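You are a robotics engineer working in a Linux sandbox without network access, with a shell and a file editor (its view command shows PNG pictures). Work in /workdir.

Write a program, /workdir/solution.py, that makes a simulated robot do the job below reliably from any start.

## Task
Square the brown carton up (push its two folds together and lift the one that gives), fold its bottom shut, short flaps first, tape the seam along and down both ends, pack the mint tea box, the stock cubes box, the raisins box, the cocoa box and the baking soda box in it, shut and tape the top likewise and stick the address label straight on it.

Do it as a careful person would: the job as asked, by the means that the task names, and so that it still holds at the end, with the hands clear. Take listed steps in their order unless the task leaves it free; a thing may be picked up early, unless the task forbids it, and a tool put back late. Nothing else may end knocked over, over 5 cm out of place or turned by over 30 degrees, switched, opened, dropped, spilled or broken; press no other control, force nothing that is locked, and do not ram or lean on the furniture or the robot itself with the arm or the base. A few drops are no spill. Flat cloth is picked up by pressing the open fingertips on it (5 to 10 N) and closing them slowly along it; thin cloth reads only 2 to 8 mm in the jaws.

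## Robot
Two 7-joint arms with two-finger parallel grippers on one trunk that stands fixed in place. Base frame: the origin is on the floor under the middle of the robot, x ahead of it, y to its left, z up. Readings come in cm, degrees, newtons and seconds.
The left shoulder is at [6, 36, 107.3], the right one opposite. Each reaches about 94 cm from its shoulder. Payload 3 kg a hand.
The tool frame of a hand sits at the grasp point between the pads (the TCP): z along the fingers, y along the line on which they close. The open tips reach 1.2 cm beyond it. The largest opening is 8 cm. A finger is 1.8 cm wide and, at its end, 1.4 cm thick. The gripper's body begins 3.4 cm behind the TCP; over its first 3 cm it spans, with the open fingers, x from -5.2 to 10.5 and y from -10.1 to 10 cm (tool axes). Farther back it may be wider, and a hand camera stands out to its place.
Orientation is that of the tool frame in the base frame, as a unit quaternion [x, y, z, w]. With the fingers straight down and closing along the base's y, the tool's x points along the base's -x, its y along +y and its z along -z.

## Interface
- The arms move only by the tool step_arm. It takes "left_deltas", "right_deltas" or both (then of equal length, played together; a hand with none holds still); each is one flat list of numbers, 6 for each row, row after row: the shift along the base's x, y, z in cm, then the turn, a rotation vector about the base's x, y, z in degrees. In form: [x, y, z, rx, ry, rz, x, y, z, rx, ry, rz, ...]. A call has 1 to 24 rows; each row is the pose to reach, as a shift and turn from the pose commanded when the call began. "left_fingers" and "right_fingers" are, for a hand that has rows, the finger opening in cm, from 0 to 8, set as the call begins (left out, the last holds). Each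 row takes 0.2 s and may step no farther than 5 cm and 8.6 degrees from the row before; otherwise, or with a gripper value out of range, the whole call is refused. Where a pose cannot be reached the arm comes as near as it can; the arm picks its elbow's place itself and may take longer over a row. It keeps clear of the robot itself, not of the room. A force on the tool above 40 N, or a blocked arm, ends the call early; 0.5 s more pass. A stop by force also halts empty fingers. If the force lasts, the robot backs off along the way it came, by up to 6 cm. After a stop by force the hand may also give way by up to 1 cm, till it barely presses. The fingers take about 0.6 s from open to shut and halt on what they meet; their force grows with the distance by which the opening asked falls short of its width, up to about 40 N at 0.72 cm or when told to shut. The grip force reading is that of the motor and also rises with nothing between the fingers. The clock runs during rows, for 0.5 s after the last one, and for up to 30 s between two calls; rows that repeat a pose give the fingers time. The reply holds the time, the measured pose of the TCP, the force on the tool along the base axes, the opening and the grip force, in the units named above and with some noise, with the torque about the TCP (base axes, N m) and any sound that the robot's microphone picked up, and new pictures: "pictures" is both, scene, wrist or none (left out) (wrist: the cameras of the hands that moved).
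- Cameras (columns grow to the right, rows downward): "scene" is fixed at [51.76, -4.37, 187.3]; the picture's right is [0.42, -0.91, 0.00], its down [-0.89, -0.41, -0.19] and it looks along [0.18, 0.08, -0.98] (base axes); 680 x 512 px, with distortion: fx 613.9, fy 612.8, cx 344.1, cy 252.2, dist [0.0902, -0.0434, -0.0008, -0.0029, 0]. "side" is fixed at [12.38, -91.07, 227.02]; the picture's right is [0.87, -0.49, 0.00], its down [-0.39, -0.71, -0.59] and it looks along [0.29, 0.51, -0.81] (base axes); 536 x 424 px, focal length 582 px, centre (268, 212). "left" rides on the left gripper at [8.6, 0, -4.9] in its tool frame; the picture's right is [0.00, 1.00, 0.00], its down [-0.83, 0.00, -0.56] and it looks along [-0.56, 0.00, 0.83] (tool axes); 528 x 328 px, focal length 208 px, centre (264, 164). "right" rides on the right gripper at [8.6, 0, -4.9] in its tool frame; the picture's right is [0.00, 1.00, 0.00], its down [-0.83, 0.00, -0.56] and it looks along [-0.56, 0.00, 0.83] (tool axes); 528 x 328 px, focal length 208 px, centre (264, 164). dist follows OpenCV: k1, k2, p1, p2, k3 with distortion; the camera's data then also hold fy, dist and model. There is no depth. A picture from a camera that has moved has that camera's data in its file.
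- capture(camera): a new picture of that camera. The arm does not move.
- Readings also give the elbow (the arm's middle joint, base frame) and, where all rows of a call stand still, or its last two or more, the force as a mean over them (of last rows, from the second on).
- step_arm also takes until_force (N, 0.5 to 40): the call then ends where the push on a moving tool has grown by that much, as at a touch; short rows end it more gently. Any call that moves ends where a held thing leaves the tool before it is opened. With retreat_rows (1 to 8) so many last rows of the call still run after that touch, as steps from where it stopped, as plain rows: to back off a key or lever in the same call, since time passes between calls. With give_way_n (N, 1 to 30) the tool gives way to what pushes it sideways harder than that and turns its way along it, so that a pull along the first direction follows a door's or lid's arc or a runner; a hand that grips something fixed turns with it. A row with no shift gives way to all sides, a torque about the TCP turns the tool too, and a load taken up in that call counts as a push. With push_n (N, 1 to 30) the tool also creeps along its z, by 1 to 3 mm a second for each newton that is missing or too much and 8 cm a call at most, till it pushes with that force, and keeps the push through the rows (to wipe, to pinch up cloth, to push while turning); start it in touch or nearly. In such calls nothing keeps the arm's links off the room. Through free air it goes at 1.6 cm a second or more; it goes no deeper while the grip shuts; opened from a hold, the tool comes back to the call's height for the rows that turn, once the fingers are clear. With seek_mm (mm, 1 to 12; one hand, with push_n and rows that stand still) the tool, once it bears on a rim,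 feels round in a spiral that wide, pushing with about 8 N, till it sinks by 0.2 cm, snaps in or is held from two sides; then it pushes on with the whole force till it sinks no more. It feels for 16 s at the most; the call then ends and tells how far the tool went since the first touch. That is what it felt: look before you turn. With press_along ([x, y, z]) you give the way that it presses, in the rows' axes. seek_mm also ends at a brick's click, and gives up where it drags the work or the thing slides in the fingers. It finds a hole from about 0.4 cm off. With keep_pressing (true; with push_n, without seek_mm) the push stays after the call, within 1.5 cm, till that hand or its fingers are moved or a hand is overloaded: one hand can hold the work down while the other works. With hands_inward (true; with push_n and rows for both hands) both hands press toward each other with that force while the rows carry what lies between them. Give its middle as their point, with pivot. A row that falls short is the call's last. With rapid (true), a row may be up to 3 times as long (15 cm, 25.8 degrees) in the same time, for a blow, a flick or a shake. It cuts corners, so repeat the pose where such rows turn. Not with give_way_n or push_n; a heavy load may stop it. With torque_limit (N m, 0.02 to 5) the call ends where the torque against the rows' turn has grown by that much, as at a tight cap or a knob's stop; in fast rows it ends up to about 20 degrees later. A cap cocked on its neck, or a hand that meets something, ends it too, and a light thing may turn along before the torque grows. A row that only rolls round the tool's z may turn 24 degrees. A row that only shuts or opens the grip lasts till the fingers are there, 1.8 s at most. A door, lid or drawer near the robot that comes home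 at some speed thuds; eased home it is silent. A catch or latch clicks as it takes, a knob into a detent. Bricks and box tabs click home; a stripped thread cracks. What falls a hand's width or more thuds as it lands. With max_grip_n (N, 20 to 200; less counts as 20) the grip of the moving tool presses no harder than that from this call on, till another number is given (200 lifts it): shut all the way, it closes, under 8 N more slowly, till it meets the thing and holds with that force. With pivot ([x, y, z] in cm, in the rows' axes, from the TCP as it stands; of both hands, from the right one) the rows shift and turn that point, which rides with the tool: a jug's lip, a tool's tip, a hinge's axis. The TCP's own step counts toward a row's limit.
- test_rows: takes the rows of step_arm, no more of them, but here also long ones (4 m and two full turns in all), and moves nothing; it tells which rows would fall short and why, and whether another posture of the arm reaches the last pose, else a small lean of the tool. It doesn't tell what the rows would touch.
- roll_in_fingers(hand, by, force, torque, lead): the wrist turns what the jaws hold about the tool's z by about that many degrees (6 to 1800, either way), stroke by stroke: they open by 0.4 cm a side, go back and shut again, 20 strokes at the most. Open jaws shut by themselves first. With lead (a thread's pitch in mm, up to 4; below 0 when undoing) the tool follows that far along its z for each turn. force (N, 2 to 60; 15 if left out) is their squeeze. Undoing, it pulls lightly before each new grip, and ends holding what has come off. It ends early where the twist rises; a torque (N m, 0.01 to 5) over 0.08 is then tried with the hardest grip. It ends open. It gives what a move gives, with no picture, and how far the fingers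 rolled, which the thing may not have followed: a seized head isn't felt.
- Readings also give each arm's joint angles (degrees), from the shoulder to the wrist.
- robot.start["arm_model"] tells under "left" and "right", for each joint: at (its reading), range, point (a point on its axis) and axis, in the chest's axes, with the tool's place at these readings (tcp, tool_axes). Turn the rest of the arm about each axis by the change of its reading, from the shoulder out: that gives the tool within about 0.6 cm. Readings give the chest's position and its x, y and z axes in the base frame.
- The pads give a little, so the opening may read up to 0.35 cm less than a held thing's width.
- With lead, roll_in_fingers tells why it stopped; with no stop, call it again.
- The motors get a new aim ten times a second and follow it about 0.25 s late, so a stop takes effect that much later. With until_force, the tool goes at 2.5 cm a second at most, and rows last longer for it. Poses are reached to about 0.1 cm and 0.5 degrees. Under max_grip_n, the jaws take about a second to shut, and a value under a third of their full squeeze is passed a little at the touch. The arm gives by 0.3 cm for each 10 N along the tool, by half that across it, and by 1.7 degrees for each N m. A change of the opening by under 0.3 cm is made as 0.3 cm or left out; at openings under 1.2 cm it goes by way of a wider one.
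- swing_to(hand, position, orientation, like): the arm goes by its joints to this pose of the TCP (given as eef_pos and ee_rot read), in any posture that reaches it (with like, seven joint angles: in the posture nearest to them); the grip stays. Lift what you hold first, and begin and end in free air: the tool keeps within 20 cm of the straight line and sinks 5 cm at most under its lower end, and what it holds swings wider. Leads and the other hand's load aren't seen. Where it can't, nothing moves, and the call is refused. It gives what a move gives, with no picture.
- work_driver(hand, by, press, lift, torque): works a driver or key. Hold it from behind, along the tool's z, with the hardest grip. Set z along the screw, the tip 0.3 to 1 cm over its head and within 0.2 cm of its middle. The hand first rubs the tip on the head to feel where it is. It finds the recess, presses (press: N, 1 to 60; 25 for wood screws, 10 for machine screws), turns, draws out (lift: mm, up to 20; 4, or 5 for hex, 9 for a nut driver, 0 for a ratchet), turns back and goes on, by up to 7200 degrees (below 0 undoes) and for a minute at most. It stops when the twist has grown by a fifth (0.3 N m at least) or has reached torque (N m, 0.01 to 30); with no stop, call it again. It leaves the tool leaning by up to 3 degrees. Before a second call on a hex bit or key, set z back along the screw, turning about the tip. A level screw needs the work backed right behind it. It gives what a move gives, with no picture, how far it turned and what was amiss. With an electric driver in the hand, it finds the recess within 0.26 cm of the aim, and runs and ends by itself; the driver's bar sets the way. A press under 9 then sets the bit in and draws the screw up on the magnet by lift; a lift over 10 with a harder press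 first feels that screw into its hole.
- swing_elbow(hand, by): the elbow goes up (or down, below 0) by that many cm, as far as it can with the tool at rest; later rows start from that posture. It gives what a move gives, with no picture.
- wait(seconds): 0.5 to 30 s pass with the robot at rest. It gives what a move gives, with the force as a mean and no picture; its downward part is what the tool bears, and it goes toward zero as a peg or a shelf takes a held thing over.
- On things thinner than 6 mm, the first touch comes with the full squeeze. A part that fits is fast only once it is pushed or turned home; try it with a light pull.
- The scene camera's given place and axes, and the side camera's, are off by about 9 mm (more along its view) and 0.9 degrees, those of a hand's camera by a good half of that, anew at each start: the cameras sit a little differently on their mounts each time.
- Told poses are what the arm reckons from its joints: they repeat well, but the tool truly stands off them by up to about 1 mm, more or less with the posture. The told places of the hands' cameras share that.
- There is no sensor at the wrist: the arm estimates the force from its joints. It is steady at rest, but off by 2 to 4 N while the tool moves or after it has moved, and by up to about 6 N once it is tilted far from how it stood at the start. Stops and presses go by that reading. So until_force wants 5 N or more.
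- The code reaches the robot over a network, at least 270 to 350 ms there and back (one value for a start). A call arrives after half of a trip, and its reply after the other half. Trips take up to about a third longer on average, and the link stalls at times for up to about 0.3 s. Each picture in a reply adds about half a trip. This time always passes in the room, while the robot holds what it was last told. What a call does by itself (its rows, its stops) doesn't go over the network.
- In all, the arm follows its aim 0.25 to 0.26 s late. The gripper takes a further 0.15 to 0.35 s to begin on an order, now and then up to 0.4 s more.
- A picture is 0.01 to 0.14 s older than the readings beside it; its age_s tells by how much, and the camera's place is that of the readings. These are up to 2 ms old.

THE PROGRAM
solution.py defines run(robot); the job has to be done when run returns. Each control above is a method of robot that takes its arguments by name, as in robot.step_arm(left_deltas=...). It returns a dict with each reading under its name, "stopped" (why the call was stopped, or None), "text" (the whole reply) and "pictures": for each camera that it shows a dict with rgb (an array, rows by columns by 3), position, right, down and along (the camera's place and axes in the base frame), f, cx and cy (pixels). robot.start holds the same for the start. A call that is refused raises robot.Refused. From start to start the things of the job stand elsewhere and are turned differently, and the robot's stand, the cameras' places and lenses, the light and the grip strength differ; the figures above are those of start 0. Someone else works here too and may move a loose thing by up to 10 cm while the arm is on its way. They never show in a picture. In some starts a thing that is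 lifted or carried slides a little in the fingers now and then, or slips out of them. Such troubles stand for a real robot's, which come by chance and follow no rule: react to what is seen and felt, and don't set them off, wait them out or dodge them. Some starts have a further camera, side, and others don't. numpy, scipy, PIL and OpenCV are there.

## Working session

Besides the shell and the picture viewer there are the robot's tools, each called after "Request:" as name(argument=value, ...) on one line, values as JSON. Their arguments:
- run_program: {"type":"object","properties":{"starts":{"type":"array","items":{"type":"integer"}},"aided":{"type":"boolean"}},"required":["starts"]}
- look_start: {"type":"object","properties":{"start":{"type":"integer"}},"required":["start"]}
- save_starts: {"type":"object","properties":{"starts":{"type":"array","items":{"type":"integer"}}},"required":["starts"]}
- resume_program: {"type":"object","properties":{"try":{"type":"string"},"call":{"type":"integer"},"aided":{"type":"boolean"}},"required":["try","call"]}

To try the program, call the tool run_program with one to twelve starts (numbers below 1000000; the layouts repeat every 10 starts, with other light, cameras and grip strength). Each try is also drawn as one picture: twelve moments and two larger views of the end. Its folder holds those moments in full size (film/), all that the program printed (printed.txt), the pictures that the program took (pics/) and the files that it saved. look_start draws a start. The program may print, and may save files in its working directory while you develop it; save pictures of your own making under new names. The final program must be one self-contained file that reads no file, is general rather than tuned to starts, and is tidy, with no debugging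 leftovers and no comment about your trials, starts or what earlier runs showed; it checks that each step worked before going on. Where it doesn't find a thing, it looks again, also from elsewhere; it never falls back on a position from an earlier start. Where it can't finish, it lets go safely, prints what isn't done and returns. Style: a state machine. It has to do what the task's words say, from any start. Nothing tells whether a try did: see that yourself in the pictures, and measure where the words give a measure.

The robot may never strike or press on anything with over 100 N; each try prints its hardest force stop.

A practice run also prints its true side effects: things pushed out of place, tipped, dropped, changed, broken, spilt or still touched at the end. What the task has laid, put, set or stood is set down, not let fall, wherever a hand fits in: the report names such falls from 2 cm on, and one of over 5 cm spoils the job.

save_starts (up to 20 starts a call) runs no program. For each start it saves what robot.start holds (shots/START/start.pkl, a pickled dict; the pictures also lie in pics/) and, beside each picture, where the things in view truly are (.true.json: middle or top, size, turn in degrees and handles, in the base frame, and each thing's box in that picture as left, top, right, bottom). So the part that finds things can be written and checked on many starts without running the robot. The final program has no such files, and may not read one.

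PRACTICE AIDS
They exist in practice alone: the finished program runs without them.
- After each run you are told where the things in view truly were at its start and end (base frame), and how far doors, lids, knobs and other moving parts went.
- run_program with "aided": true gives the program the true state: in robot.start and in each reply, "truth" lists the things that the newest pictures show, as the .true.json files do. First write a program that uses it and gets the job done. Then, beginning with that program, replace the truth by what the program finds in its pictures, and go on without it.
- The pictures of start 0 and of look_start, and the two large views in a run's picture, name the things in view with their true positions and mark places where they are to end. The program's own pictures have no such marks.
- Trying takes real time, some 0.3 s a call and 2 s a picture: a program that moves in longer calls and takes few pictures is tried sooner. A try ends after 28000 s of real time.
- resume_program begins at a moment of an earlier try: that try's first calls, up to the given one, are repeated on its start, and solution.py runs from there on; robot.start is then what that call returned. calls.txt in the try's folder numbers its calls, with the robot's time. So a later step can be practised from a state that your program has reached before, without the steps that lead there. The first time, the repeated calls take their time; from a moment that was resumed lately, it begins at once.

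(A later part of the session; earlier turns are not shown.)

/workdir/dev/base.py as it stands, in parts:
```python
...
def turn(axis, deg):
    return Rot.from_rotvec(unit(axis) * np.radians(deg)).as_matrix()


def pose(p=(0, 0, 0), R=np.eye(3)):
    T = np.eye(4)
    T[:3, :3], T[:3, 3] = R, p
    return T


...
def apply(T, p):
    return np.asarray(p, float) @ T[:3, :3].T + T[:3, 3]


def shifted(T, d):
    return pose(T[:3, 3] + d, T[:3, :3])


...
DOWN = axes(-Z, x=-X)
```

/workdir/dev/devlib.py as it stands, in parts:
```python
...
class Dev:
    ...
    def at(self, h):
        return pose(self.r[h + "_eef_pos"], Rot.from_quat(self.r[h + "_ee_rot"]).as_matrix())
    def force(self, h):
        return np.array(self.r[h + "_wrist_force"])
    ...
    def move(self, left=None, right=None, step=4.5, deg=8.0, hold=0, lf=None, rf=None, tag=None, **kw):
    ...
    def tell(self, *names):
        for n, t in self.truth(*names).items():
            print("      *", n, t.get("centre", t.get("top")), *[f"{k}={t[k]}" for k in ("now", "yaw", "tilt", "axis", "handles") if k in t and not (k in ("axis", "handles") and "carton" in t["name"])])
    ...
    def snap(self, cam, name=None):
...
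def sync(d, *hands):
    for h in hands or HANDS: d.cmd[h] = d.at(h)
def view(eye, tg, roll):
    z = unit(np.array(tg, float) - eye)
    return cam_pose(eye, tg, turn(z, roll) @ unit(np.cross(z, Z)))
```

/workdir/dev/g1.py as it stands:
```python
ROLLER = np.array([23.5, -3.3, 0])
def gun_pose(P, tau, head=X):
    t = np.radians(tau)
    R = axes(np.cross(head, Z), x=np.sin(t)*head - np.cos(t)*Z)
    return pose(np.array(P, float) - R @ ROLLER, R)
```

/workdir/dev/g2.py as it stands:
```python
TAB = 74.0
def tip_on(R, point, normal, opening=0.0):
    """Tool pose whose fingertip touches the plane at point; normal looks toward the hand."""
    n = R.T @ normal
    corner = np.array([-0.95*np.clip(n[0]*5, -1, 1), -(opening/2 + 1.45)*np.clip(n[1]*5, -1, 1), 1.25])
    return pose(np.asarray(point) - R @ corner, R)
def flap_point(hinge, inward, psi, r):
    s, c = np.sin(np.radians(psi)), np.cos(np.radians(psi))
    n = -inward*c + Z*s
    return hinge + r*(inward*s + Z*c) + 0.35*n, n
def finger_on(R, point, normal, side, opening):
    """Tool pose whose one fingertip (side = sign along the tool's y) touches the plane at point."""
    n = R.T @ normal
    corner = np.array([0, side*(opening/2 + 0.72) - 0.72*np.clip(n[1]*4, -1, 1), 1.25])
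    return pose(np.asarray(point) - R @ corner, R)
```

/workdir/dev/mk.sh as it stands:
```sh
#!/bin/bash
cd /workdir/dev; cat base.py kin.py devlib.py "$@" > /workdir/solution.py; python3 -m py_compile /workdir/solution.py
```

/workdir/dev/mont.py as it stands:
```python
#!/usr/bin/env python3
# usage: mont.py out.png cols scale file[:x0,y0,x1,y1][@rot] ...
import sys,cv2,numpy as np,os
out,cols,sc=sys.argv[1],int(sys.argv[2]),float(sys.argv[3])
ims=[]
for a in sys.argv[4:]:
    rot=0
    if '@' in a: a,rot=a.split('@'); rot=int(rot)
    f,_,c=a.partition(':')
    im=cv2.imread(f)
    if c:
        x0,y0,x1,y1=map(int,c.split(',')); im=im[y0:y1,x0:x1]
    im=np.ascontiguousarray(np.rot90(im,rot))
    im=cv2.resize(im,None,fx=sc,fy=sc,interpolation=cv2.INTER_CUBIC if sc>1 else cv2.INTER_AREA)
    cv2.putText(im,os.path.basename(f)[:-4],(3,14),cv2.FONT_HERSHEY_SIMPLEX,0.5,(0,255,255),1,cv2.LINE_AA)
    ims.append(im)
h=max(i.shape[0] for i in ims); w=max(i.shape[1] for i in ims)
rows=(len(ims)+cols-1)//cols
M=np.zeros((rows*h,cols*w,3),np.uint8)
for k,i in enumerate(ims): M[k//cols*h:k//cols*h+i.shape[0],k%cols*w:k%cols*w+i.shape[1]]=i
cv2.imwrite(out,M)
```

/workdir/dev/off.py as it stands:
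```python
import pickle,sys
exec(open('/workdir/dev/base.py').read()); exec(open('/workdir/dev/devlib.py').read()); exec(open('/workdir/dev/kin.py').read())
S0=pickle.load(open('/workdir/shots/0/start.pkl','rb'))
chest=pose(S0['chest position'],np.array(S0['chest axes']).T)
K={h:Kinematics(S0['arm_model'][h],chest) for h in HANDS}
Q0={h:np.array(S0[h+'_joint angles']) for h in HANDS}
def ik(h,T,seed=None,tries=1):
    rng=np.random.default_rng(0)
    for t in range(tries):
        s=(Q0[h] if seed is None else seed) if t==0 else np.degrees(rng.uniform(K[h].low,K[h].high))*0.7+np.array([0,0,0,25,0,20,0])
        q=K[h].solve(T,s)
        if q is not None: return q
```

View /workdir/v/a.png

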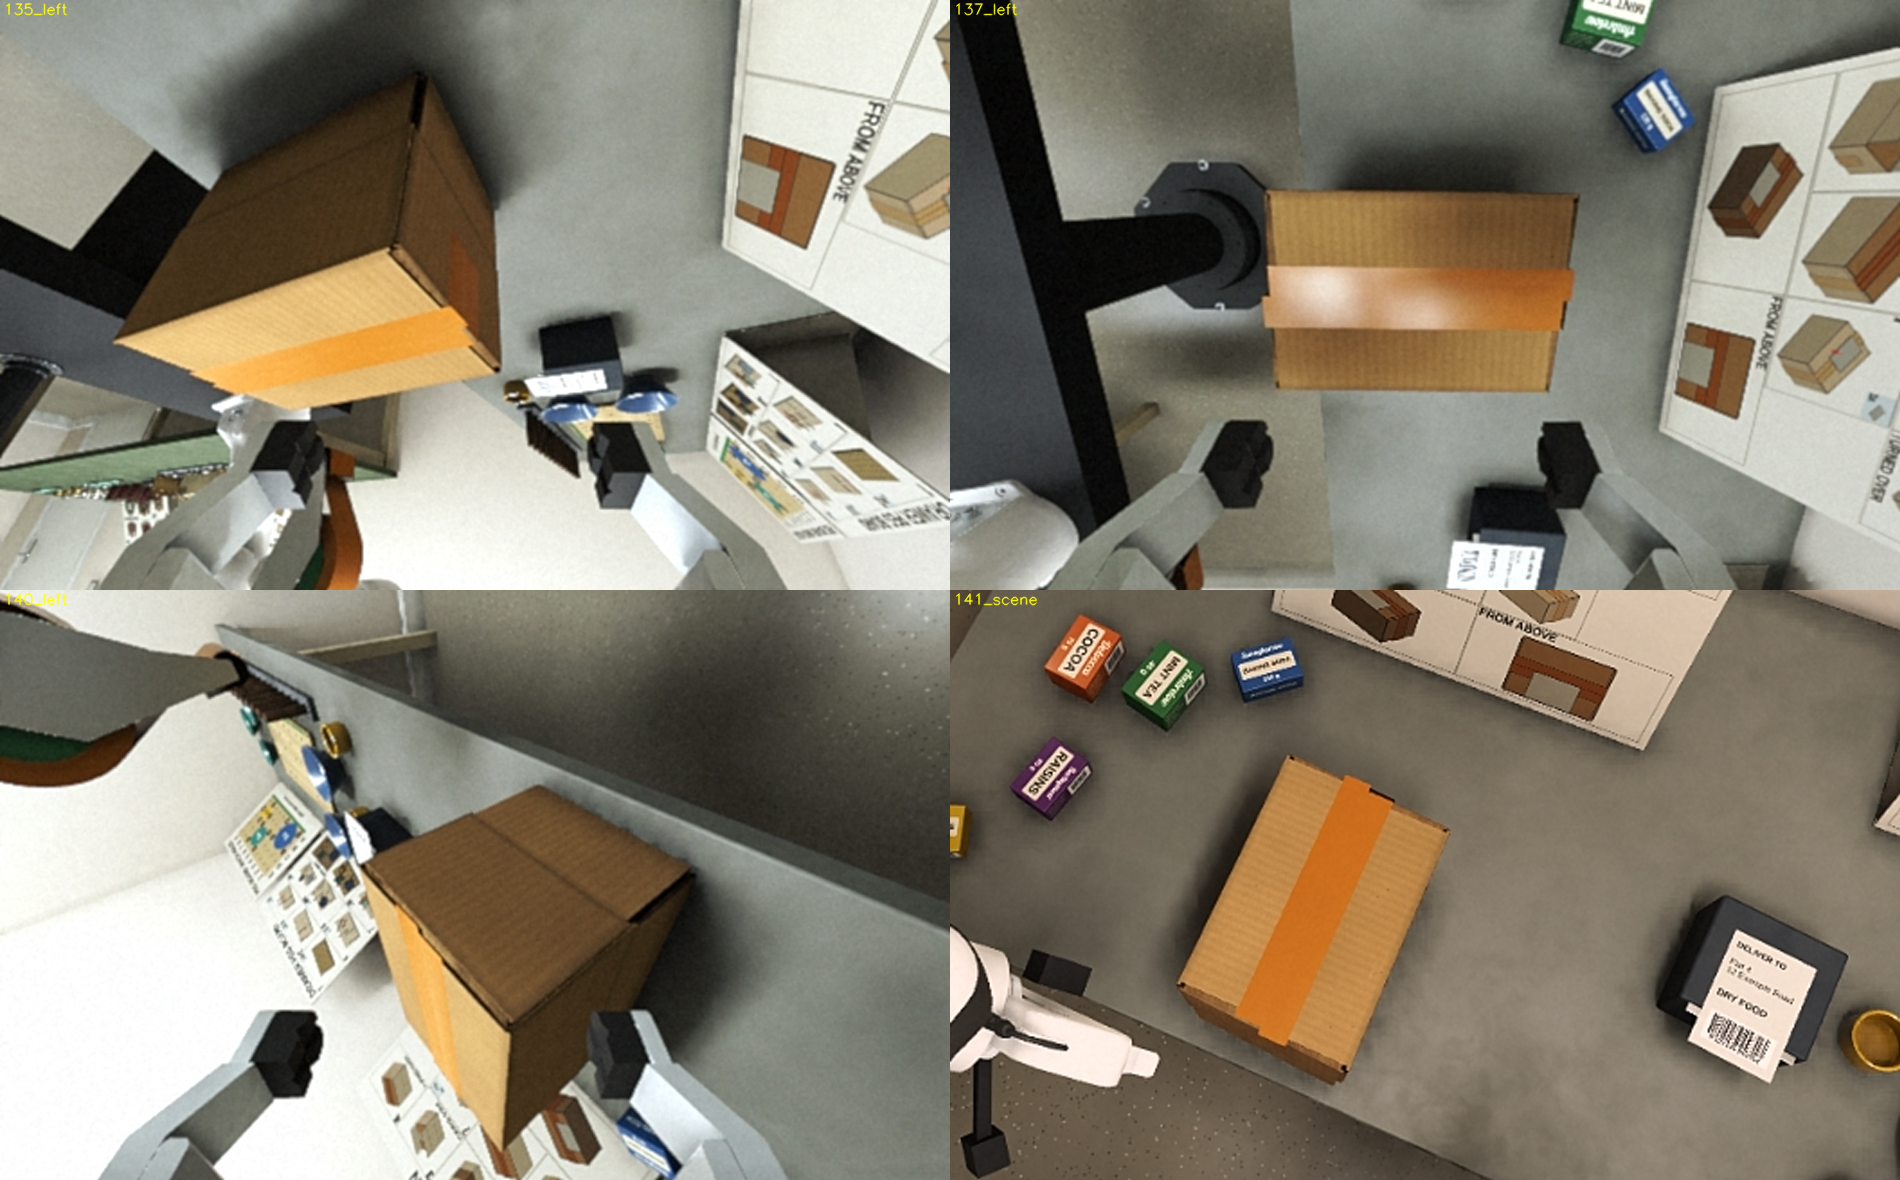

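```bash
cd /workdir; cat > dev/e17.py <<'EOF'
def run(robot):
    d = Dev(robot)
    C = np.array([64.65, 5.1, 86.6]); TOP = 92.0; FAR = 75.85; NEAR = 53.35
    TinG = pose([4.8, 0, -0.2], DOWN)
    tool = lambda P, tau: gun_pose(P, tau) @ TinG
    d.cmd["right"] = tool((NEAR+3, C[1], TOP+0.85), 0)
    def roller(): return apply(d.at("right") @ np.linalg.inv(TinG), ROLLER)
    def rep(): print("      roller", roller(), "M", d.r["right_moment"], "LF", d.force("left"))
    d.move(right=tool((NEAR+0.3, C[1], TOP+0.95), 0), step=1, hold=1, tag="edge"); rep()
    d.move(right=[tool((NEAR-0.8, C[1], TOP+1.5), 15), tool((NEAR-2.0, C[1], TOP+0.8), 40), tool((NEAR-2.1, C[1], TOP-1.0), 58)], step=3, deg=6, hold=2, tag="round"); rep()
    d.move(right=tool((NEAR-0.6, C[1], TOP-1.0), 58), step=0.5, hold=2, tag="press"); rep()
    d.move(right=tool((NEAR-0.6, C[1], TOP-3.5), 58), step=0.6, hold=2, tag="down"); rep()
    d.move(right=tool((NEAR-0.6, C[1], TOP-6), 58), step=0.6, hold=2, tag="down"); rep()
    d.snap("side"); d.tell("gun", "wall")
    for tau in (45, 35, 25):
        d.move(right=tool((NEAR-0.8, C[1], TOP-6), tau), step=3, deg=4, hold=2, tag=f"tilt{tau}"); rep()
    for k in (2, 3.5, 5, 8):
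        d.move(right=tool((NEAR-k, C[1], TOP-6), 25), step=1, deg=4, hold=2, tag=f"away{k}"); rep()
    d.move(left=shifted(d.cmd["left"], Z*6+Y*6), right=shifted(d.cmd["right"], Z*8-Y*25), hold=2); sync(d)
    d.move(left=[shifted(view([38,18,98],[53,5,88],120), Z*8+Y*5), view([38,18,98],[53,5,88],120)], hold=2, tag="near", lf=8); d.snap("left")
EOF
dev/mk.sh g1.py g2.py e17.py
```

```text
(no output)
```

Request:
resume_program(try="runs/026_start1", call=79, aided=true)

```text
start 1: the program ran to its end; ended at 231 s after 16 calls; force stops 0; side effects: lp gun is still touched; picture: runs/028_start1/film.png
truly, at the start (base frame, cm): brown carton middle [71.0, 15.5, 74.2], turned -90.0 degrees; mint tea box middle [83.2, 30.3, 76.0], turned 168.0 degrees; brown carton inside top [66.5, 15.5, 81.8], turned -90.0 degrees; stock cubes box middle [59.7, 45.1, 75.3], turned 111.0 degrees; raisins box middle [69.4, 36.4, 75.6], turned 167.0 degrees; cocoa box middle [82.6, 39.1, 76.0], turned 175.0 degrees; baking soda box middle [89.3, 21.3, 75.5], turned -49.0 degrees; address label middle [74.1, -33.5, 81.5], turned -95.0 degrees; brown carton back bottom flap middle [62.1, 0.5, 75.1], turned to 0.0 degrees (shut 90.0, open 0.0); green tape gun middle [70.5, -17.2, 76.9], turned -7.0 degrees; brown carton left bottom flap middle [62.5, 19.0, 74.8], turned to 0.0 degrees (shut 90.0, open 0.0); brown carton back wall middle [71.0, 0.5, 75.1], turned to 178.0 degrees (shut 90.0, open 0.0); brown carton front bottom flap middle [62.1, 15.5, 74.2], turned to 0.0 degrees (shut 90.0, open 0.0); brown carton left wall middle [71.0, 19.0, 74.8], turned to 2.0 degrees (shut 90.0, open 0.0); label feeder middle [76.7, -33.7, 77.7], turned -95.0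 degrees; brown carton back top flap middle [79.9, 0.5, 75.1], turned to 0.0 degrees (shut 90.0, open 0.0)
truly, at the end (base frame, cm): brown carton middle [66.0, 12.5, 86.6], turned -175.0 degrees; mint tea box middle [83.2, 30.3, 76.0], turned 168.0 degrees; brown carton inside top [66.7, 4.8, 91.1], turned -175.0 degrees; stock cubes box middle [59.7, 45.1, 75.3], turned 111.0 degrees; raisins box middle [69.4, 36.4, 75.6], turned 167.0 degrees; cocoa box middle [82.6, 39.1, 76.0], turned 175.0 degrees; baking soda box middle [89.3, 21.3, 75.5], turned -49.0 degrees; address label middle [74.1, -33.5, 81.5], turned -95.0 degrees; green tape gun middle [44.0, -20.2, 108.7], turned 0.0 degrees; brown carton right wall middle [55.2, 3.7, 86.6], turned to 87.4 degrees (shut 90.0, open 0.0); brown carton right bottom flap middle [59.0, 4.0, 91.2], turned to 91.9 degrees (shut 90.0, open 0.0); brown carton front bottom flap middle [66.3, 8.7, 91.7], turned to 90.3 degrees (shut 90.0, open 0.0); brown carton right top flap middle [55.2, 3.8, 78.2], turned to -0.0 degrees (shut 90.0, open 0.0); brown carton back bottom flap middle [66.4, 0.9, 91.7], turned to 90.2 degrees (shut 90.0, open 0.0); brown carton front top flap middle [66.0, 12.4, 77.8], turned to 0.7 degrees (shut 90.0, open 0.0); brown carton back wall middle [66.8, -2.9, 86.6], turned to 92.6 degrees (shut 90.0, open 0.0)
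truly, parts that move: brown carton back bottom flap turns from 90 (shut) to 0 (open) degrees: 0 at the start, 0 to 90.4 on the way, 90.2 at the end; brown carton left bottom flap turns from 90 (shut) to 0 (open) degrees: 0 at the start, 0 to 91.8 on the way, 91.8 at the end; brown carton back wall turns from 90 (shut) to 0 (open) degrees: 178 at the start, 92.6 to 178 on the way, 92.6 at the end; brown carton front bottom flap turns from 90 (shut) to 0 (open) degrees: 0 at the start, 0 to 90.4 on the way, 90.3 at the end; brown carton left wall turns from 90 (shut) to 0 (open) degrees: 2 at the start, 2 to 87.4 on the way, 87.4 at the end; brown carton back top flap turns from 90 (shut) to 0 (open) degrees: 0 at the start, 0 to 0 on the way, 0 at the end; brown carton right bottom flap turns from 90 (shut) to 0 (open) degrees: 92 at the start, 91.9 to 92 on the way, 91.9 at the end; brown carton right wall turns from 90 (shut) to 0 (open) degrees: 87.4 at the start, 87.4 to 87.4 on the way, 87.4 at the end
[edge] #1 t=200.5 | r p=[ 56.9    5.37 111.67] e=0.09,1.5 F=[-1.8  2.2  3.8] o=2.21
    heard: rip
      roller [53.13  5.07 93.06] M [-0.34, 0.84, -0.1] LF [-0.5  0.2  5.2]
[round] #2 t=204.0 | r p=[ 37.17   5.3  103.68] e=0.04,0.9 F=[ 0.   1.4 -0.3] o=2.21
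      roller [51.1   5.08 90.78] M [-0.24, 0.35, -0.18] LF [-2.   0.5  5. ]
[press] #3 t=205.9 | r p=[ 38.57   5.35 103.63] e=0.12,1.6 F=[-6.5  1.1  1. ] o=2.21
      roller [52.32  5.13 90.53] M [-0.58, 0.78, -0.46] LF [ 2.7 -1.   4.4]
[down] #4 t=208.2 | r p=[ 38.61   5.3  101.2 ] e=0.03,1.4 F=[-3.3  3.1  0.9] o=2.23
      roller [52.41  5.08 88.16] M [-0.48, 0.69, -0.2] LF [ 2.4 -1.   4.5]
[down] #5 t=210.5 | r p=[38.65  5.33 98.68] e=0.04,1.4 F=[-3.6  3.4  0.9] o=2.23
      roller [52.45  5.09 85.64] M [-0.59, 0.79, -0.32] LF [ 1.6 -1.   4.5]
      * green tape gun [43.6, 4.9, 97.4] yaw=0.0 tilt=90 handles=[[34.9, 4.9, 101.3]]
      * back wall [65.0, -2.8, 86.6] now=92.6
[tilt45] #7 t=213.1 | r p=[ 41.62   5.32 101.5 ] e=0.07,0.4 F=[-4.9  2.2  0.3] o=2.23
      roller [52.52  5.17 85.95] M [-0.46, 0.29, -0.77] LF [ 1.  -0.8  4.6]
[tilt35] #8 t=214.9 | r p=[ 44.42   5.36 103.27] e=0.14,0.7 F=[-8.2  0.4  0.2] o=2.23
    heard: snap
      roller [52.24  5.24 85.97] M [-0.15, 0.51, -0.41] LF [ 2.6 -0.7  4.2]
[tilt25] #9 t=216.7 | r p=[ 47.38   5.42 104.45] e=0.30,1.0 F=[-9.2  1.9  8.2] o=2.23
      roller [52.03  5.39 86.04] M [-0.47, 0.69, -0.43] LF [2.1 0.2 3.2]
[away2] #10 t=218.3 | r p=[ 46.48   5.31 104.33] e=0.05,0.3 F=[ 0.2  4.4 -1. ] o=2.23
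      roller [51.41  5.18 85.99] M [-0.33, 0.34, -0.07] LF [0.4 0.2 4. ]
[away3.5] #11 t=220.0 | r p=[ 45.01   5.28 104.3 ] e=0.09,0.3 F=[-0.5  3.9 -1.2] o=2.23
      roller [49.89  5.02 85.95] M [-0.23, 0.38, -0.26] LF [0.  0.4 4.2]
[away5] #12 t=221.7 | r p=[ 43.48   5.33 104.29] e=0.07,0.3 F=[ 0.1  1.4 -0.5] o=2.23
      roller [48.36  5.07 85.94] M [-0.44, 0.32, -0.12] LF [-0.5  0.1  4.2]
[away8] #13 t=223.5 | r p=[ 40.46   5.3  104.33] e=0.03,0.3 F=[-0.4  2.   0.4] o=2.23
      roller [45.34  5.04 85.98] M [-0.33, 0.32, -0.2] LF [-0.2  0.1  4.1]
[near] #15 t=230.3 | l p=[47.16 15.04 95.95] e=0.06,0.4 F=[ 1.8  0.5 -0.8] o=8.0
```

```bash
cd /workdir; P=runs/028_start1/pics; cat runs/028_start1/printed.txt | head -24; python3 dev/mont.py v/a.png 2 1.8 $(ls $P/*left.png | tail -1) $(ls $P/*side.png | tail -1)
```

```text
[edge] #1 t=200.5 | r p=[ 56.9    5.37 111.67] e=0.09,1.5 F=[-1.8  2.2  3.8] o=2.21
    heard: rip
      roller [53.13  5.07 93.06] M [-0.34, 0.84, -0.1] LF [-0.5  0.2  5.2]
[round] #2 t=204.0 | r p=[ 37.17   5.3  103.68] e=0.04,0.9 F=[ 0.   1.4 -0.3] o=2.21
      roller [51.1   5.08 90.78] M [-0.24, 0.35, -0.18] LF [-2.   0.5  5. ]
[press] #3 t=205.9 | r p=[ 38.57   5.35 103.63] e=0.12,1.6 F=[-6.5  1.1  1. ] o=2.21
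      roller [52.32  5.13 90.53] M [-0.58, 0.78, -0.46] LF [ 2.7 -1.   4.4]
[down] #4 t=208.2 | r p=[ 38.61   5.3  101.2 ] e=0.03,1.4 F=[-3.3  3.1  0.9] o=2.23
      roller [52.41  5.08 88.16] M [-0.48, 0.69, -0.2] LF [ 2.4 -1.   4.5]
[down] #5 t=210.5 | r p=[38.65  5.33 98.68] e=0.04,1.4 F=[-3.6  3.4  0.9] o=2.23
      roller [52.45  5.09 85.64] M [-0.59, 0.79, -0.32] LF [ 1.6 -1.   4.5]
      * green tape gun [43.6, 4.9, 97.4] yaw=0.0 tilt=90 handles=[[34.9, 4.9, 101.3]]
      * back wall [65.0, -2.8, 86.6] now=92.6
[tilt45] #7 t=213.1 | r p=[ 41.62   5.32 101.5 ] e=0.07,0.4 F=[-4.9  2.2  0.3] o=2.23
      roller [52.52  5.17 85.95] M [-0.46, 0.29, -0.77] LF [ 1.  -0.8  4.6]
[tilt35] #8 t=214.9 | r p=[ 44.42   5.36 103.27] e=0.14,0.7 F=[-8.2  0.4  0.2] o=2.23
    heard: snap
      roller [52.24  5.24 85.97] M [-0.15, 0.51, -0.41] LF [ 2.6 -0.7  4.2]
[tilt25] #9 t=216.7 | r p=[ 47.38   5.42 104.45] e=0.30,1.0 F=[-9.2  1.9  8.2] o=2.23
      roller [52.03  5.39 86.04] M [-0.47, 0.69, -0.43] LF [2.1 0.2 3.2]
[away2] #10 t=218.3 | r p=[ 46.48   5.31 104.33] e=0.05,0.3 F=[ 0.2  4.4 -1. ] o=2.23
      roller [51.41  5.18 85.99] M [-0.33, 0.34, -0.07] LF [0.4 0.2 4. ]
[away3.5] #11 t=220.0 | r p=[ 45.01   5.28 104.3 ] e=0.09,0.3 F=[-0.5  3.9 -1.2] o=2.23
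      roller [49.89  5.02 85.95] M [-0.23, 0.38, -0.26] LF [0.  0.4 4.2]
```

View /workdir/v/a.png

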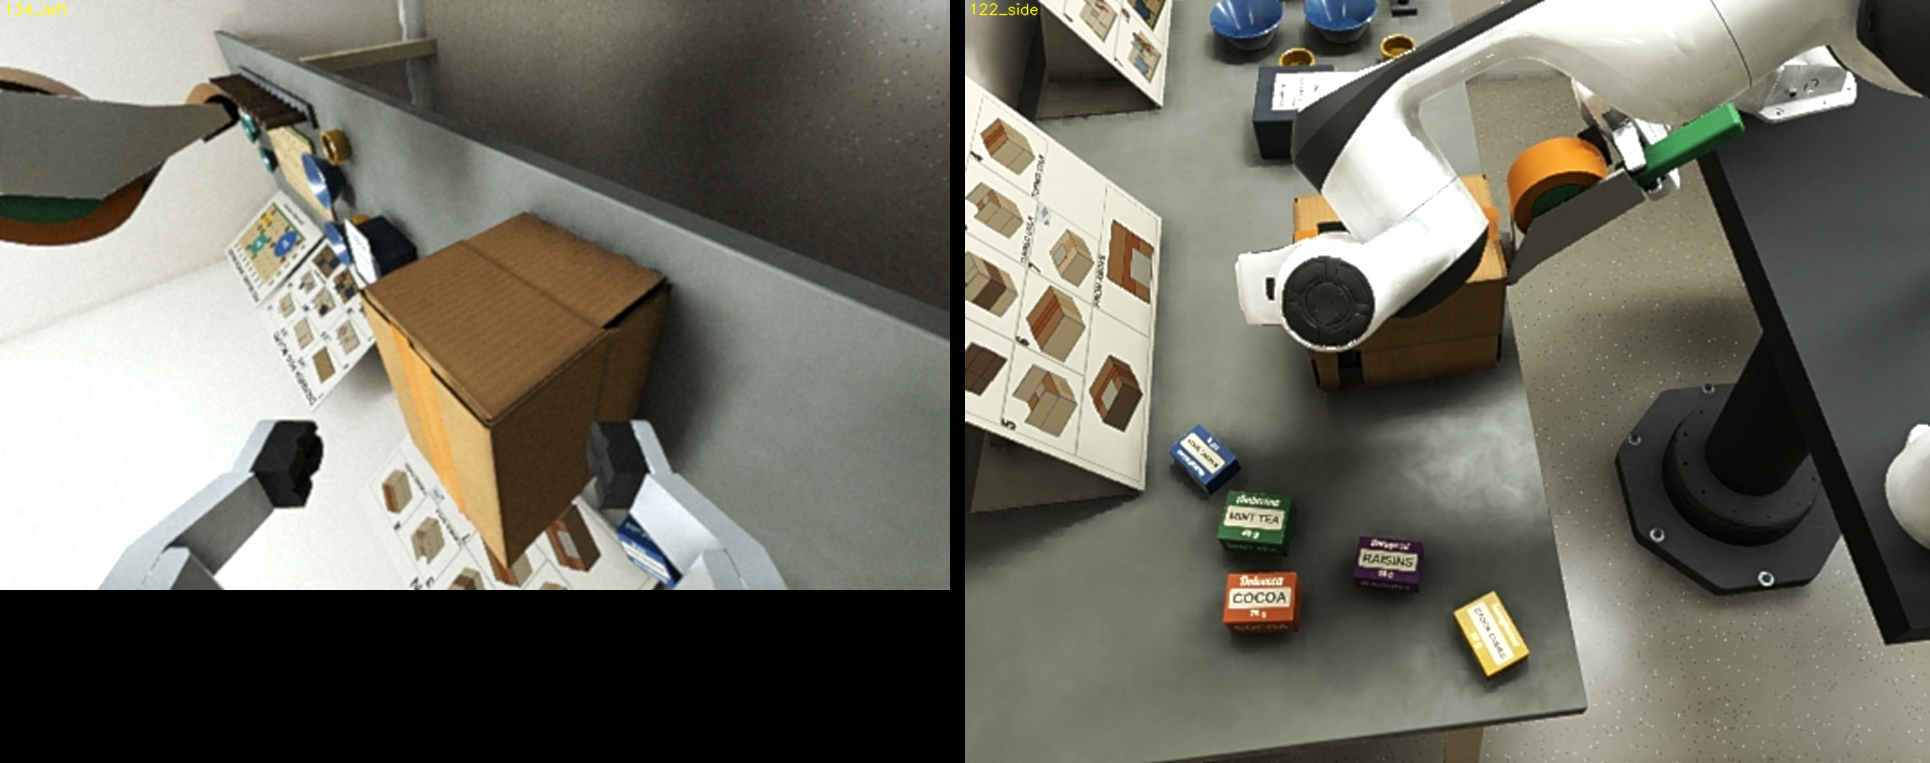

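```bash
cd /workdir; cat > dev/e17.py <<'EOF'
def run(robot):
    d = Dev(robot)
    C = np.array([64.65, 5.1, 86.6]); TOP = 92.0; FAR = 75.85; NEAR = 53.35
    TinG = pose([4.8, 0, -0.2], DOWN)
    tool = lambda P, tau: gun_pose(P, tau) @ TinG
    d.cmd["right"] = tool((NEAR+3, C[1], TOP+0.85), 0)
    def roller(): return apply(d.at("right") @ np.linalg.inv(TinG), ROLLER)
    def rep(): print("      roller", roller(), "M", d.r["right_moment"], "LF", d.force("left"))
    d.move(left=shifted(d.cmd["left"], -Z*0.5), hold=2, tag="firm")
    d.move(right=tool((NEAR+0.3, C[1], TOP+0.95), 0), step=1, hold=1, tag="edge"); rep()
    TAU = 80
    d.move(right=[tool((NEAR-0.8, C[1], TOP+1.5), 15), tool((NEAR-2.0, C[1], TOP+0.8), 40), tool((NEAR-2.1, C[1], TOP-1.0), TAU)], step=3, deg=6, hold=2, tag="round"); rep()
    d.move(right=tool((NEAR-0.8, C[1], TOP-1.0), TAU), step=0.5, hold=2, tag="press"); rep()
    d.move(right=tool((NEAR-0.8, C[1], TOP-3.5), TAU), step=0.6, hold=2, tag="down"); rep()
    d.move(right=tool((NEAR-0.8, C[1], TOP-6), TAU), step=0.6, hold=2, tag="down"); rep()
    d.snap("side"); d.tell("gun", "wall")
    for tau in (60, 45, 35):
        d.move(right=tool((NEAR-0.9, C[1], TOP-6), tau), step=3, deg=6, hold=2, tag=f"tilt{tau}"); rep()
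    d.move(right=tool((NEAR-8, C[1], TOP-6), 35), step=2, deg=4, hold=2, tag=f"away"); rep()
    d.move(left=shifted(d.cmd["left"], Z*6+Y*6), right=shifted(d.cmd["right"], Z*8-Y*25), hold=2); sync(d)
    d.move(left=[shifted(view([38,18,98],[53,5,88],120), Z*8+Y*5), view([38,18,98],[53,5,88],120)], hold=2, tag="near", lf=8); d.snap("left")
EOF
dev/mk.sh g1.py g2.py e17.py
```

```text
(no output)
```

Request:
resume_program(try="runs/026_start1", call=79, aided=true)

```text
start 1: the program ran to its end; ended at 228 s after 14 calls; force stops 0; side effects: lp gun is still touched; picture: runs/029_start1/film.png
truly, at the start (base frame, cm): brown carton middle [71.0, 15.5, 74.2], turned -90.0 degrees; mint tea box middle [83.2, 30.3, 76.0], turned 168.0 degrees; brown carton inside top [66.5, 15.5, 81.8], turned -90.0 degrees; stock cubes box middle [59.7, 45.1, 75.3], turned 111.0 degrees; raisins box middle [69.4, 36.4, 75.6], turned 167.0 degrees; cocoa box middle [82.6, 39.1, 76.0], turned 175.0 degrees; baking soda box middle [89.3, 21.3, 75.5], turned -49.0 degrees; address label middle [74.1, -33.5, 81.5], turned -95.0 degrees; brown carton back bottom flap middle [62.1, 0.5, 75.1], turned to 0.0 degrees (shut 90.0, open 0.0); green tape gun middle [70.5, -17.2, 76.9], turned -7.0 degrees; brown carton left bottom flap middle [62.5, 19.0, 74.8], turned to 0.0 degrees (shut 90.0, open 0.0); brown carton back wall middle [71.0, 0.5, 75.1], turned to 178.0 degrees (shut 90.0, open 0.0); brown carton front bottom flap middle [62.1, 15.5, 74.2], turned to 0.0 degrees (shut 90.0, open 0.0); brown carton left wall middle [71.0, 19.0, 74.8], turned to 2.0 degrees (shut 90.0, open 0.0); label feeder middle [76.7, -33.7, 77.7], turned -95.0 degrees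; brown carton back top flap middle [79.9, 0.5, 75.1], turned to 0.0 degrees (shut 90.0, open 0.0)
truly, at the end (base frame, cm): brown carton middle [64.7, 13.2, 86.6], turned -178.0 degrees; mint tea box middle [83.2, 30.3, 76.0], turned 168.0 degrees; brown carton inside top [65.0, 5.6, 91.1], turned -178.0 degrees; stock cubes box middle [59.7, 45.1, 75.3], turned 111.0 degrees; raisins box middle [69.4, 36.4, 75.6], turned 167.0 degrees; cocoa box middle [82.6, 39.1, 76.0], turned 175.0 degrees; baking soda box middle [89.3, 21.3, 75.5], turned -49.0 degrees; address label middle [74.1, -33.5, 81.5], turned -95.0 degrees; green tape gun middle [41.4, -20.2, 108.1], turned -1.0 degrees; brown carton right bottom flap middle [57.3, 5.1, 91.2], turned to 91.9 degrees (shut 90.0, open 0.0); brown carton right wall middle [53.5, 5.1, 86.6], turned to 87.5 degrees (shut 90.0, open 0.0); brown carton front bottom flap middle [64.9, 9.4, 91.7], turned to 90.3 degrees (shut 90.0, open 0.0); brown carton right top flap middle [53.5, 5.1, 78.2], turned to -0.0 degrees (shut 90.0, open 0.0); brown carton back bottom flap middle [64.5, 1.7, 91.7], turned to 90.2 degrees (shut 90.0, open 0.0); brown carton front top flap middle [64.7, 13.1, 77.8], turned to 1.2 degrees (shut 90.0, open 0.0); brown carton back wall middle [64.6, -2.1, 86.6], turned to 92.5 degrees (shut 90.0, open 0.0)
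truly, parts that move: brown carton back bottom flap turns from 90 (shut) to 0 (open) degrees: 0 at the start, 0 to 90.4 on the way, 90.2 at the end; brown carton left bottom flap turns from 90 (shut) to 0 (open) degrees: 0 at the start, 0 to 91.8 on the way, 91.8 at the end; brown carton back wall turns from 90 (shut) to 0 (open) degrees: 178 at the start, 92.5 to 178 on the way, 92.5 at the end; brown carton front bottom flap turns from 90 (shut) to 0 (open) degrees: 0 at the start, 0 to 90.4 on the way, 90.3 at the end; brown carton left wall turns from 90 (shut) to 0 (open) degrees: 2 at the start, 2 to 87.5 on the way, 87.5 at the end; brown carton back top flap turns from 90 (shut) to 0 (open) degrees: 0 at the start, 0 to 0 on the way, 0 at the end; brown carton right bottom flap turns from 90 (shut) to 0 (open) degrees: 92 at the start, 91.9 to 92 on the way, 91.9 at the end; brown carton left top flap turns from 90 (shut) to 0 (open) degrees: 0 at the start, 0 to 0 on the way, 0 at the end
[firm] #1 t=200.3 | l p=[70.92 10.24 93.28] e=0.48,0.2 F=[-4.3  0.8 14. ] o=3.49
[edge] #2 t=202.0 | r p=[ 56.9    5.38 111.68] e=0.10,1.5 F=[-3.3  1.7  5.4] o=2.21
    heard: rip
      roller [53.12  5.05 93.07] M [-0.54, 0.87, -0.26] LF [-3.7  0.9 14. ]
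[round] #3 t=206.3 | r p=[33.43  5.31 97.47] e=0.04,0.7 F=[-1.8  1.7  1.6] o=2.25
      roller [51.19  5.15 90.75] M [-0.52, 0.66, -0.36] LF [-2.5  0.8 13.1]
[press] #4 t=208.1 | r p=[34.59  5.33 97.44] e=0.13,1.3 F=[-7.4  2.7 -0.4] o=2.27
    heard: rip
      roller [52.28  5.13 90.55] M [-0.42, 0.77, -0.49] LF [ 3.1  0.1 11.9]
[down] #5 t=210.3 | r p=[34.59  5.36 94.98] e=0.13,1.0 F=[-5.2  3.   2. ] o=2.27
    heard: rip
      roller [52.32  5.22 88.19] M [-0.33, 0.68, -0.09] LF [ 3.2  0.1 11.8]
[down] #6 t=212.6 | r p=[34.57  5.32 92.45] e=0.15,1.0 F=[-6.7  2.9  0.4] o=2.27
      roller [52.3   5.18 85.66] M [-0.37, 0.65, -0.37] LF [ 2.9  0.1 11.9]
      * green tape gun [39.7, 4.9, 93.0] yaw=0.0 tilt=90 handles=[[30.2, 4.9, 93.5]]
      * left wall [76.0, 5.1, 86.6] now=87.4
      * back wall [64.7, -2.8, 86.6] now=92.6
[tilt60] #8 t=215.1 | r p=[37.9   5.34 98.24] e=0.05,0.4 F=[-2.1  1.   0.4] o=2.27
      roller [52.39  5.13 85.97] M [-0.54, 0.54, -0.46] LF [ 2.3  0.3 12.3]
[tilt45] #9 t=217.0 | r p=[ 41.52   5.34 101.62] e=0.09,0.3 F=[-1.7  1.5 -1.1] o=2.27
      roller [52.47  5.15 86.1 ] M [-0.36, 0.42, -0.43] LF [ 1.4  0.6 12.4]
[tilt35] #10 t=218.6 | r p=[ 44.16   5.41 103.33] e=0.31,1.1 F=[-10.9   3.1   3.2] o=2.27
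      roller [51.85  5.22 85.97] M [-0.35, 1.0, -0.63] LF [ 3.   0.5 11.7]
[away] #11 t=220.6 | r p=[ 37.44   5.31 103.24] e=0.12,0.2 F=[-0.6  2.  -1.5] o=2.27
      roller [45.46  5.16 86.03] M [-0.37, 0.49, -0.25] LF [ 1.9  0.8 12.3]
[near] #13 t=227.3 | l p=[47.23 14.99 96.02] e=0.09,0.2 F=[ 0.6  0.7 -1. ] o=8.0
```

```bash
cd /workdir; P=runs/029_start1/pics; python3 dev/mont.py v/a.png 2 1.5 $(ls $P/*left.png | tail -1) $(ls $P/*side.png | tail -1):130,0,536,328
```

```text
(no output)
```

View /workdir/v/a.png

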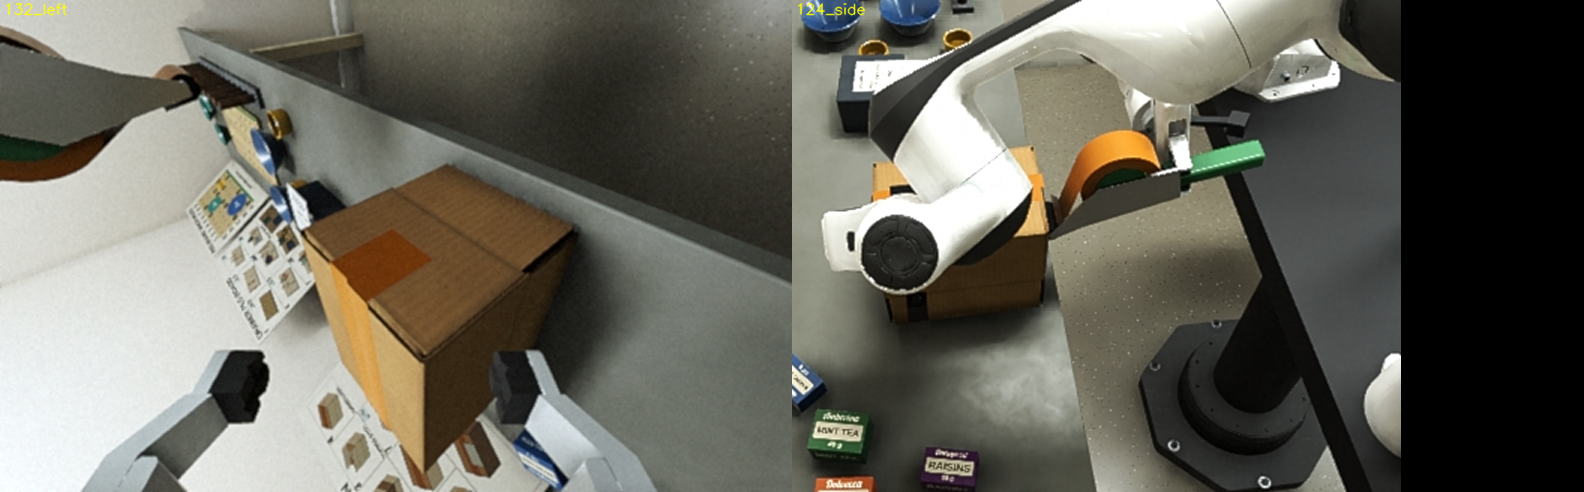

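```bash
cd /workdir; cat runs/029_start1/calls.txt | tail -16; cat runs/029_start1/pics/132_left.json | head -c 900; echo; cat > dev/cam.py <<'EOF'


class Camera:
    """A picture together with the pinhole model that took it."""

    def __init__(self, picture):
        self.rgb = np.asarray(picture["rgb"], np.uint8)
        self.eye = np.array(picture["position"], float)
        self.R = Rot.from_matrix(np.column_stack([picture[k] for k in ("right", "down", "along")])).as_matrix()
        self.K = np.array([[picture["f"], 0, picture["cx"]], [0, picture.get("fy", picture["f"]), picture["cy"]], [0, 0, 1.0]])
        self.dist = np.array(picture.get("dist", np.zeros(5)), float)

    def project(self, points):
        p = (np.asarray(points, float).reshape(-1, 3) - self.eye) @ self.R
        depth = np.maximum(p[:, 2], 1e-3)
        x, y = p[:, 0] / depth, p[:, 1] / depth
        r2 = np.minimum(x * x + y * y, 1.0)
        k1, k2, p1, p2, k3 = self.dist
        radial = 1 + r2 * (k1 + r2 * (k2 + r2 * k3))
        u = x * radial + 2 * p1 * x * y + p2 * (r2 + 2 * x * x)
        v = y * radial + 2 * p2 * x * y + p1 * (r2 + 2 * y * y)
        return np.column_stack([u, v]) * self.K.diagonal()[:2] + self.K[:2, 2]

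    def rays(self, pixels):
        p = cv2.undistortPoints(np.asarray(pixels, float).reshape(-1, 1, 2), self.K, self.dist)[:, 0]
        return np.column_stack([p, np.ones(len(p))]) @ self.R.T

    def on_plane(self, pixels, point, normal=Z):
        rays = self.rays(pixels)
        return self.eye + rays * (np.dot(np.asarray(point) - self.eye, normal) / (rays @ normal))[:, None]

    def flatten(self, origin, u, v, size, scale):
        """The picture of a flat patch seen square on: columns along u, rows along v, scale pixels a cm."""
        a, b = np.meshgrid((np.arange(int(size[0] * scale)) + 0.5) / scale, (np.arange(int(size[1] * scale)) + 0.5) / scale)
        at = self.project(origin + a[..., None] * u + b[..., None] * v).reshape(*a.shape, 2).astype(np.float32) - 0.5
        return cv2.remap(self.rgb, at[..., 0], at[..., 1], cv2.INTER_LINEAR)
EOF
cat >> dev/off.py <<'EOF'
exec(open('/workdir/dev/cam.py').read())
import json,glob
from PIL import Image
def load(f):
    j=json.load(open(f[:-4]+'.json')); j=j.get('camera',j) if isinstance(j.get('camera'),dict) else j
    return Camera(dict(j,rgb=np.array(Image.open(f).convert('RGB'))))
def save(im,f='/workdir/v/a.png'): Image.fromarray(np.asarray(im,np.uint8)).save(f)
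EOF
cd dev; python3 - <<'EOF'
exec(open('off.py').read())
r=pickle.load(open(sorted(glob.glob('../runs/029_start1/snap_*left.pkl'))[-1],'rb')); c=Camera(r['pictures']['left']); print({k:v for k,v in r['pictures']['left'].items() if k!='rgb'})
a=c.flatten(np.array([53.3,15.1,93]),-Y,-Z,(20,20),25)
r=pickle.load(open(sorted(glob.glob('../runs/027_start1/snap_*left.pkl'))[0],'rb')); c=Camera(r['pictures']['left'])
b=c.flatten(np.array([76,-5.1,93]),Y,-Z,(20,20),25)
im=np.hstack([a,b]).copy()
for k in range(0,20): cv2.line(im,(490,k*25),(510,k*25),(255,0,0))
save(im)
EOF
```

```text
78 196.0 s step_arm
79 198.8 s step_arm
80 200.3 s step_arm
81 202.0 s step_arm
82 206.3 s step_arm
83 208.1 s step_arm
84 210.3 s step_arm
85 212.6 s step_arm
86 212.9 s capture
87 215.1 s step_arm
88 217.0 s step_arm
89 218.6 s step_arm
90 220.6 s step_arm
91 223.1 s step_arm
92 227.3 s step_arm
93 227.6 s capture
{"position": [38.02, 18.0, 98.02], "right": [0.0339, 0.6337, -0.7728], "down": [0.7378, 0.5057, 0.4471], "along": [0.6742, -0.5853, -0.4504], "f": 208.0, "cx": 264.0, "cy": 164.0, "age_s": 0.029}
{'position': array([38.02, 18.  , 98.02]), 'right': array([ 0.03,  0.63, -0.77]), 'down': array([0.74, 0.51, 0.45]), 'along': array([ 0.67, -0.59, -0.45]), 'f': 208.0, 'cx': 264.0, 'cy': 164.0, 'age_s': 0.029}
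```

View /workdir/v/a.png

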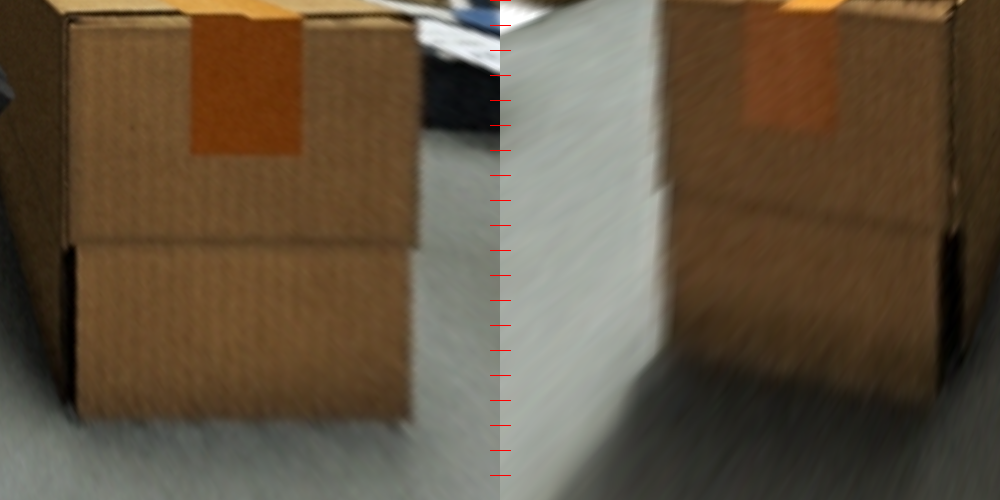

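```bash
cd /workdir/dev; python3 - <<'EOF'
exec(open('off.py').read())
ims=[]
for f,Cx,yaw in [('../runs/027_start1/snap_00_left.pkl',(64.6,5.15),-1),('../runs/027_start1/snap_01_left.pkl',(64.6,5.15),-1),('../runs/027_start1/snap_02_left.pkl',(64.6,5.15),-1)]:
    r=pickle.load(open(f,'rb')); c=Camera(r['pictures']['left']); im=cv2.resize(c.rgb,None,fx=2,fy=2)
    sk=0.35
    P=np.array([[sx*11.35+sy*sk,sy*7.85,z] for z in (74,81.9,92) for sx,sy in ((1,1),(1,-1),(-1,-1),(-1,1))])
    P=P@turn(Z,yaw).T+[*Cx,0]
    u=(c.project(P)*2).astype(int)
    for k in range(3): cv2.polylines(im,[u[4*k:4*k+4]],True,(0,255,0))
    ims.append(im); print(c.eye,c.K[0,0])
save(np.vstack(ims))
EOF
```

```text
[ 83.96  22.02 102.93] 208.0
[ 64.63  12.03 118.  ] 208.0
[38.   18.03 97.93] 208.0
```

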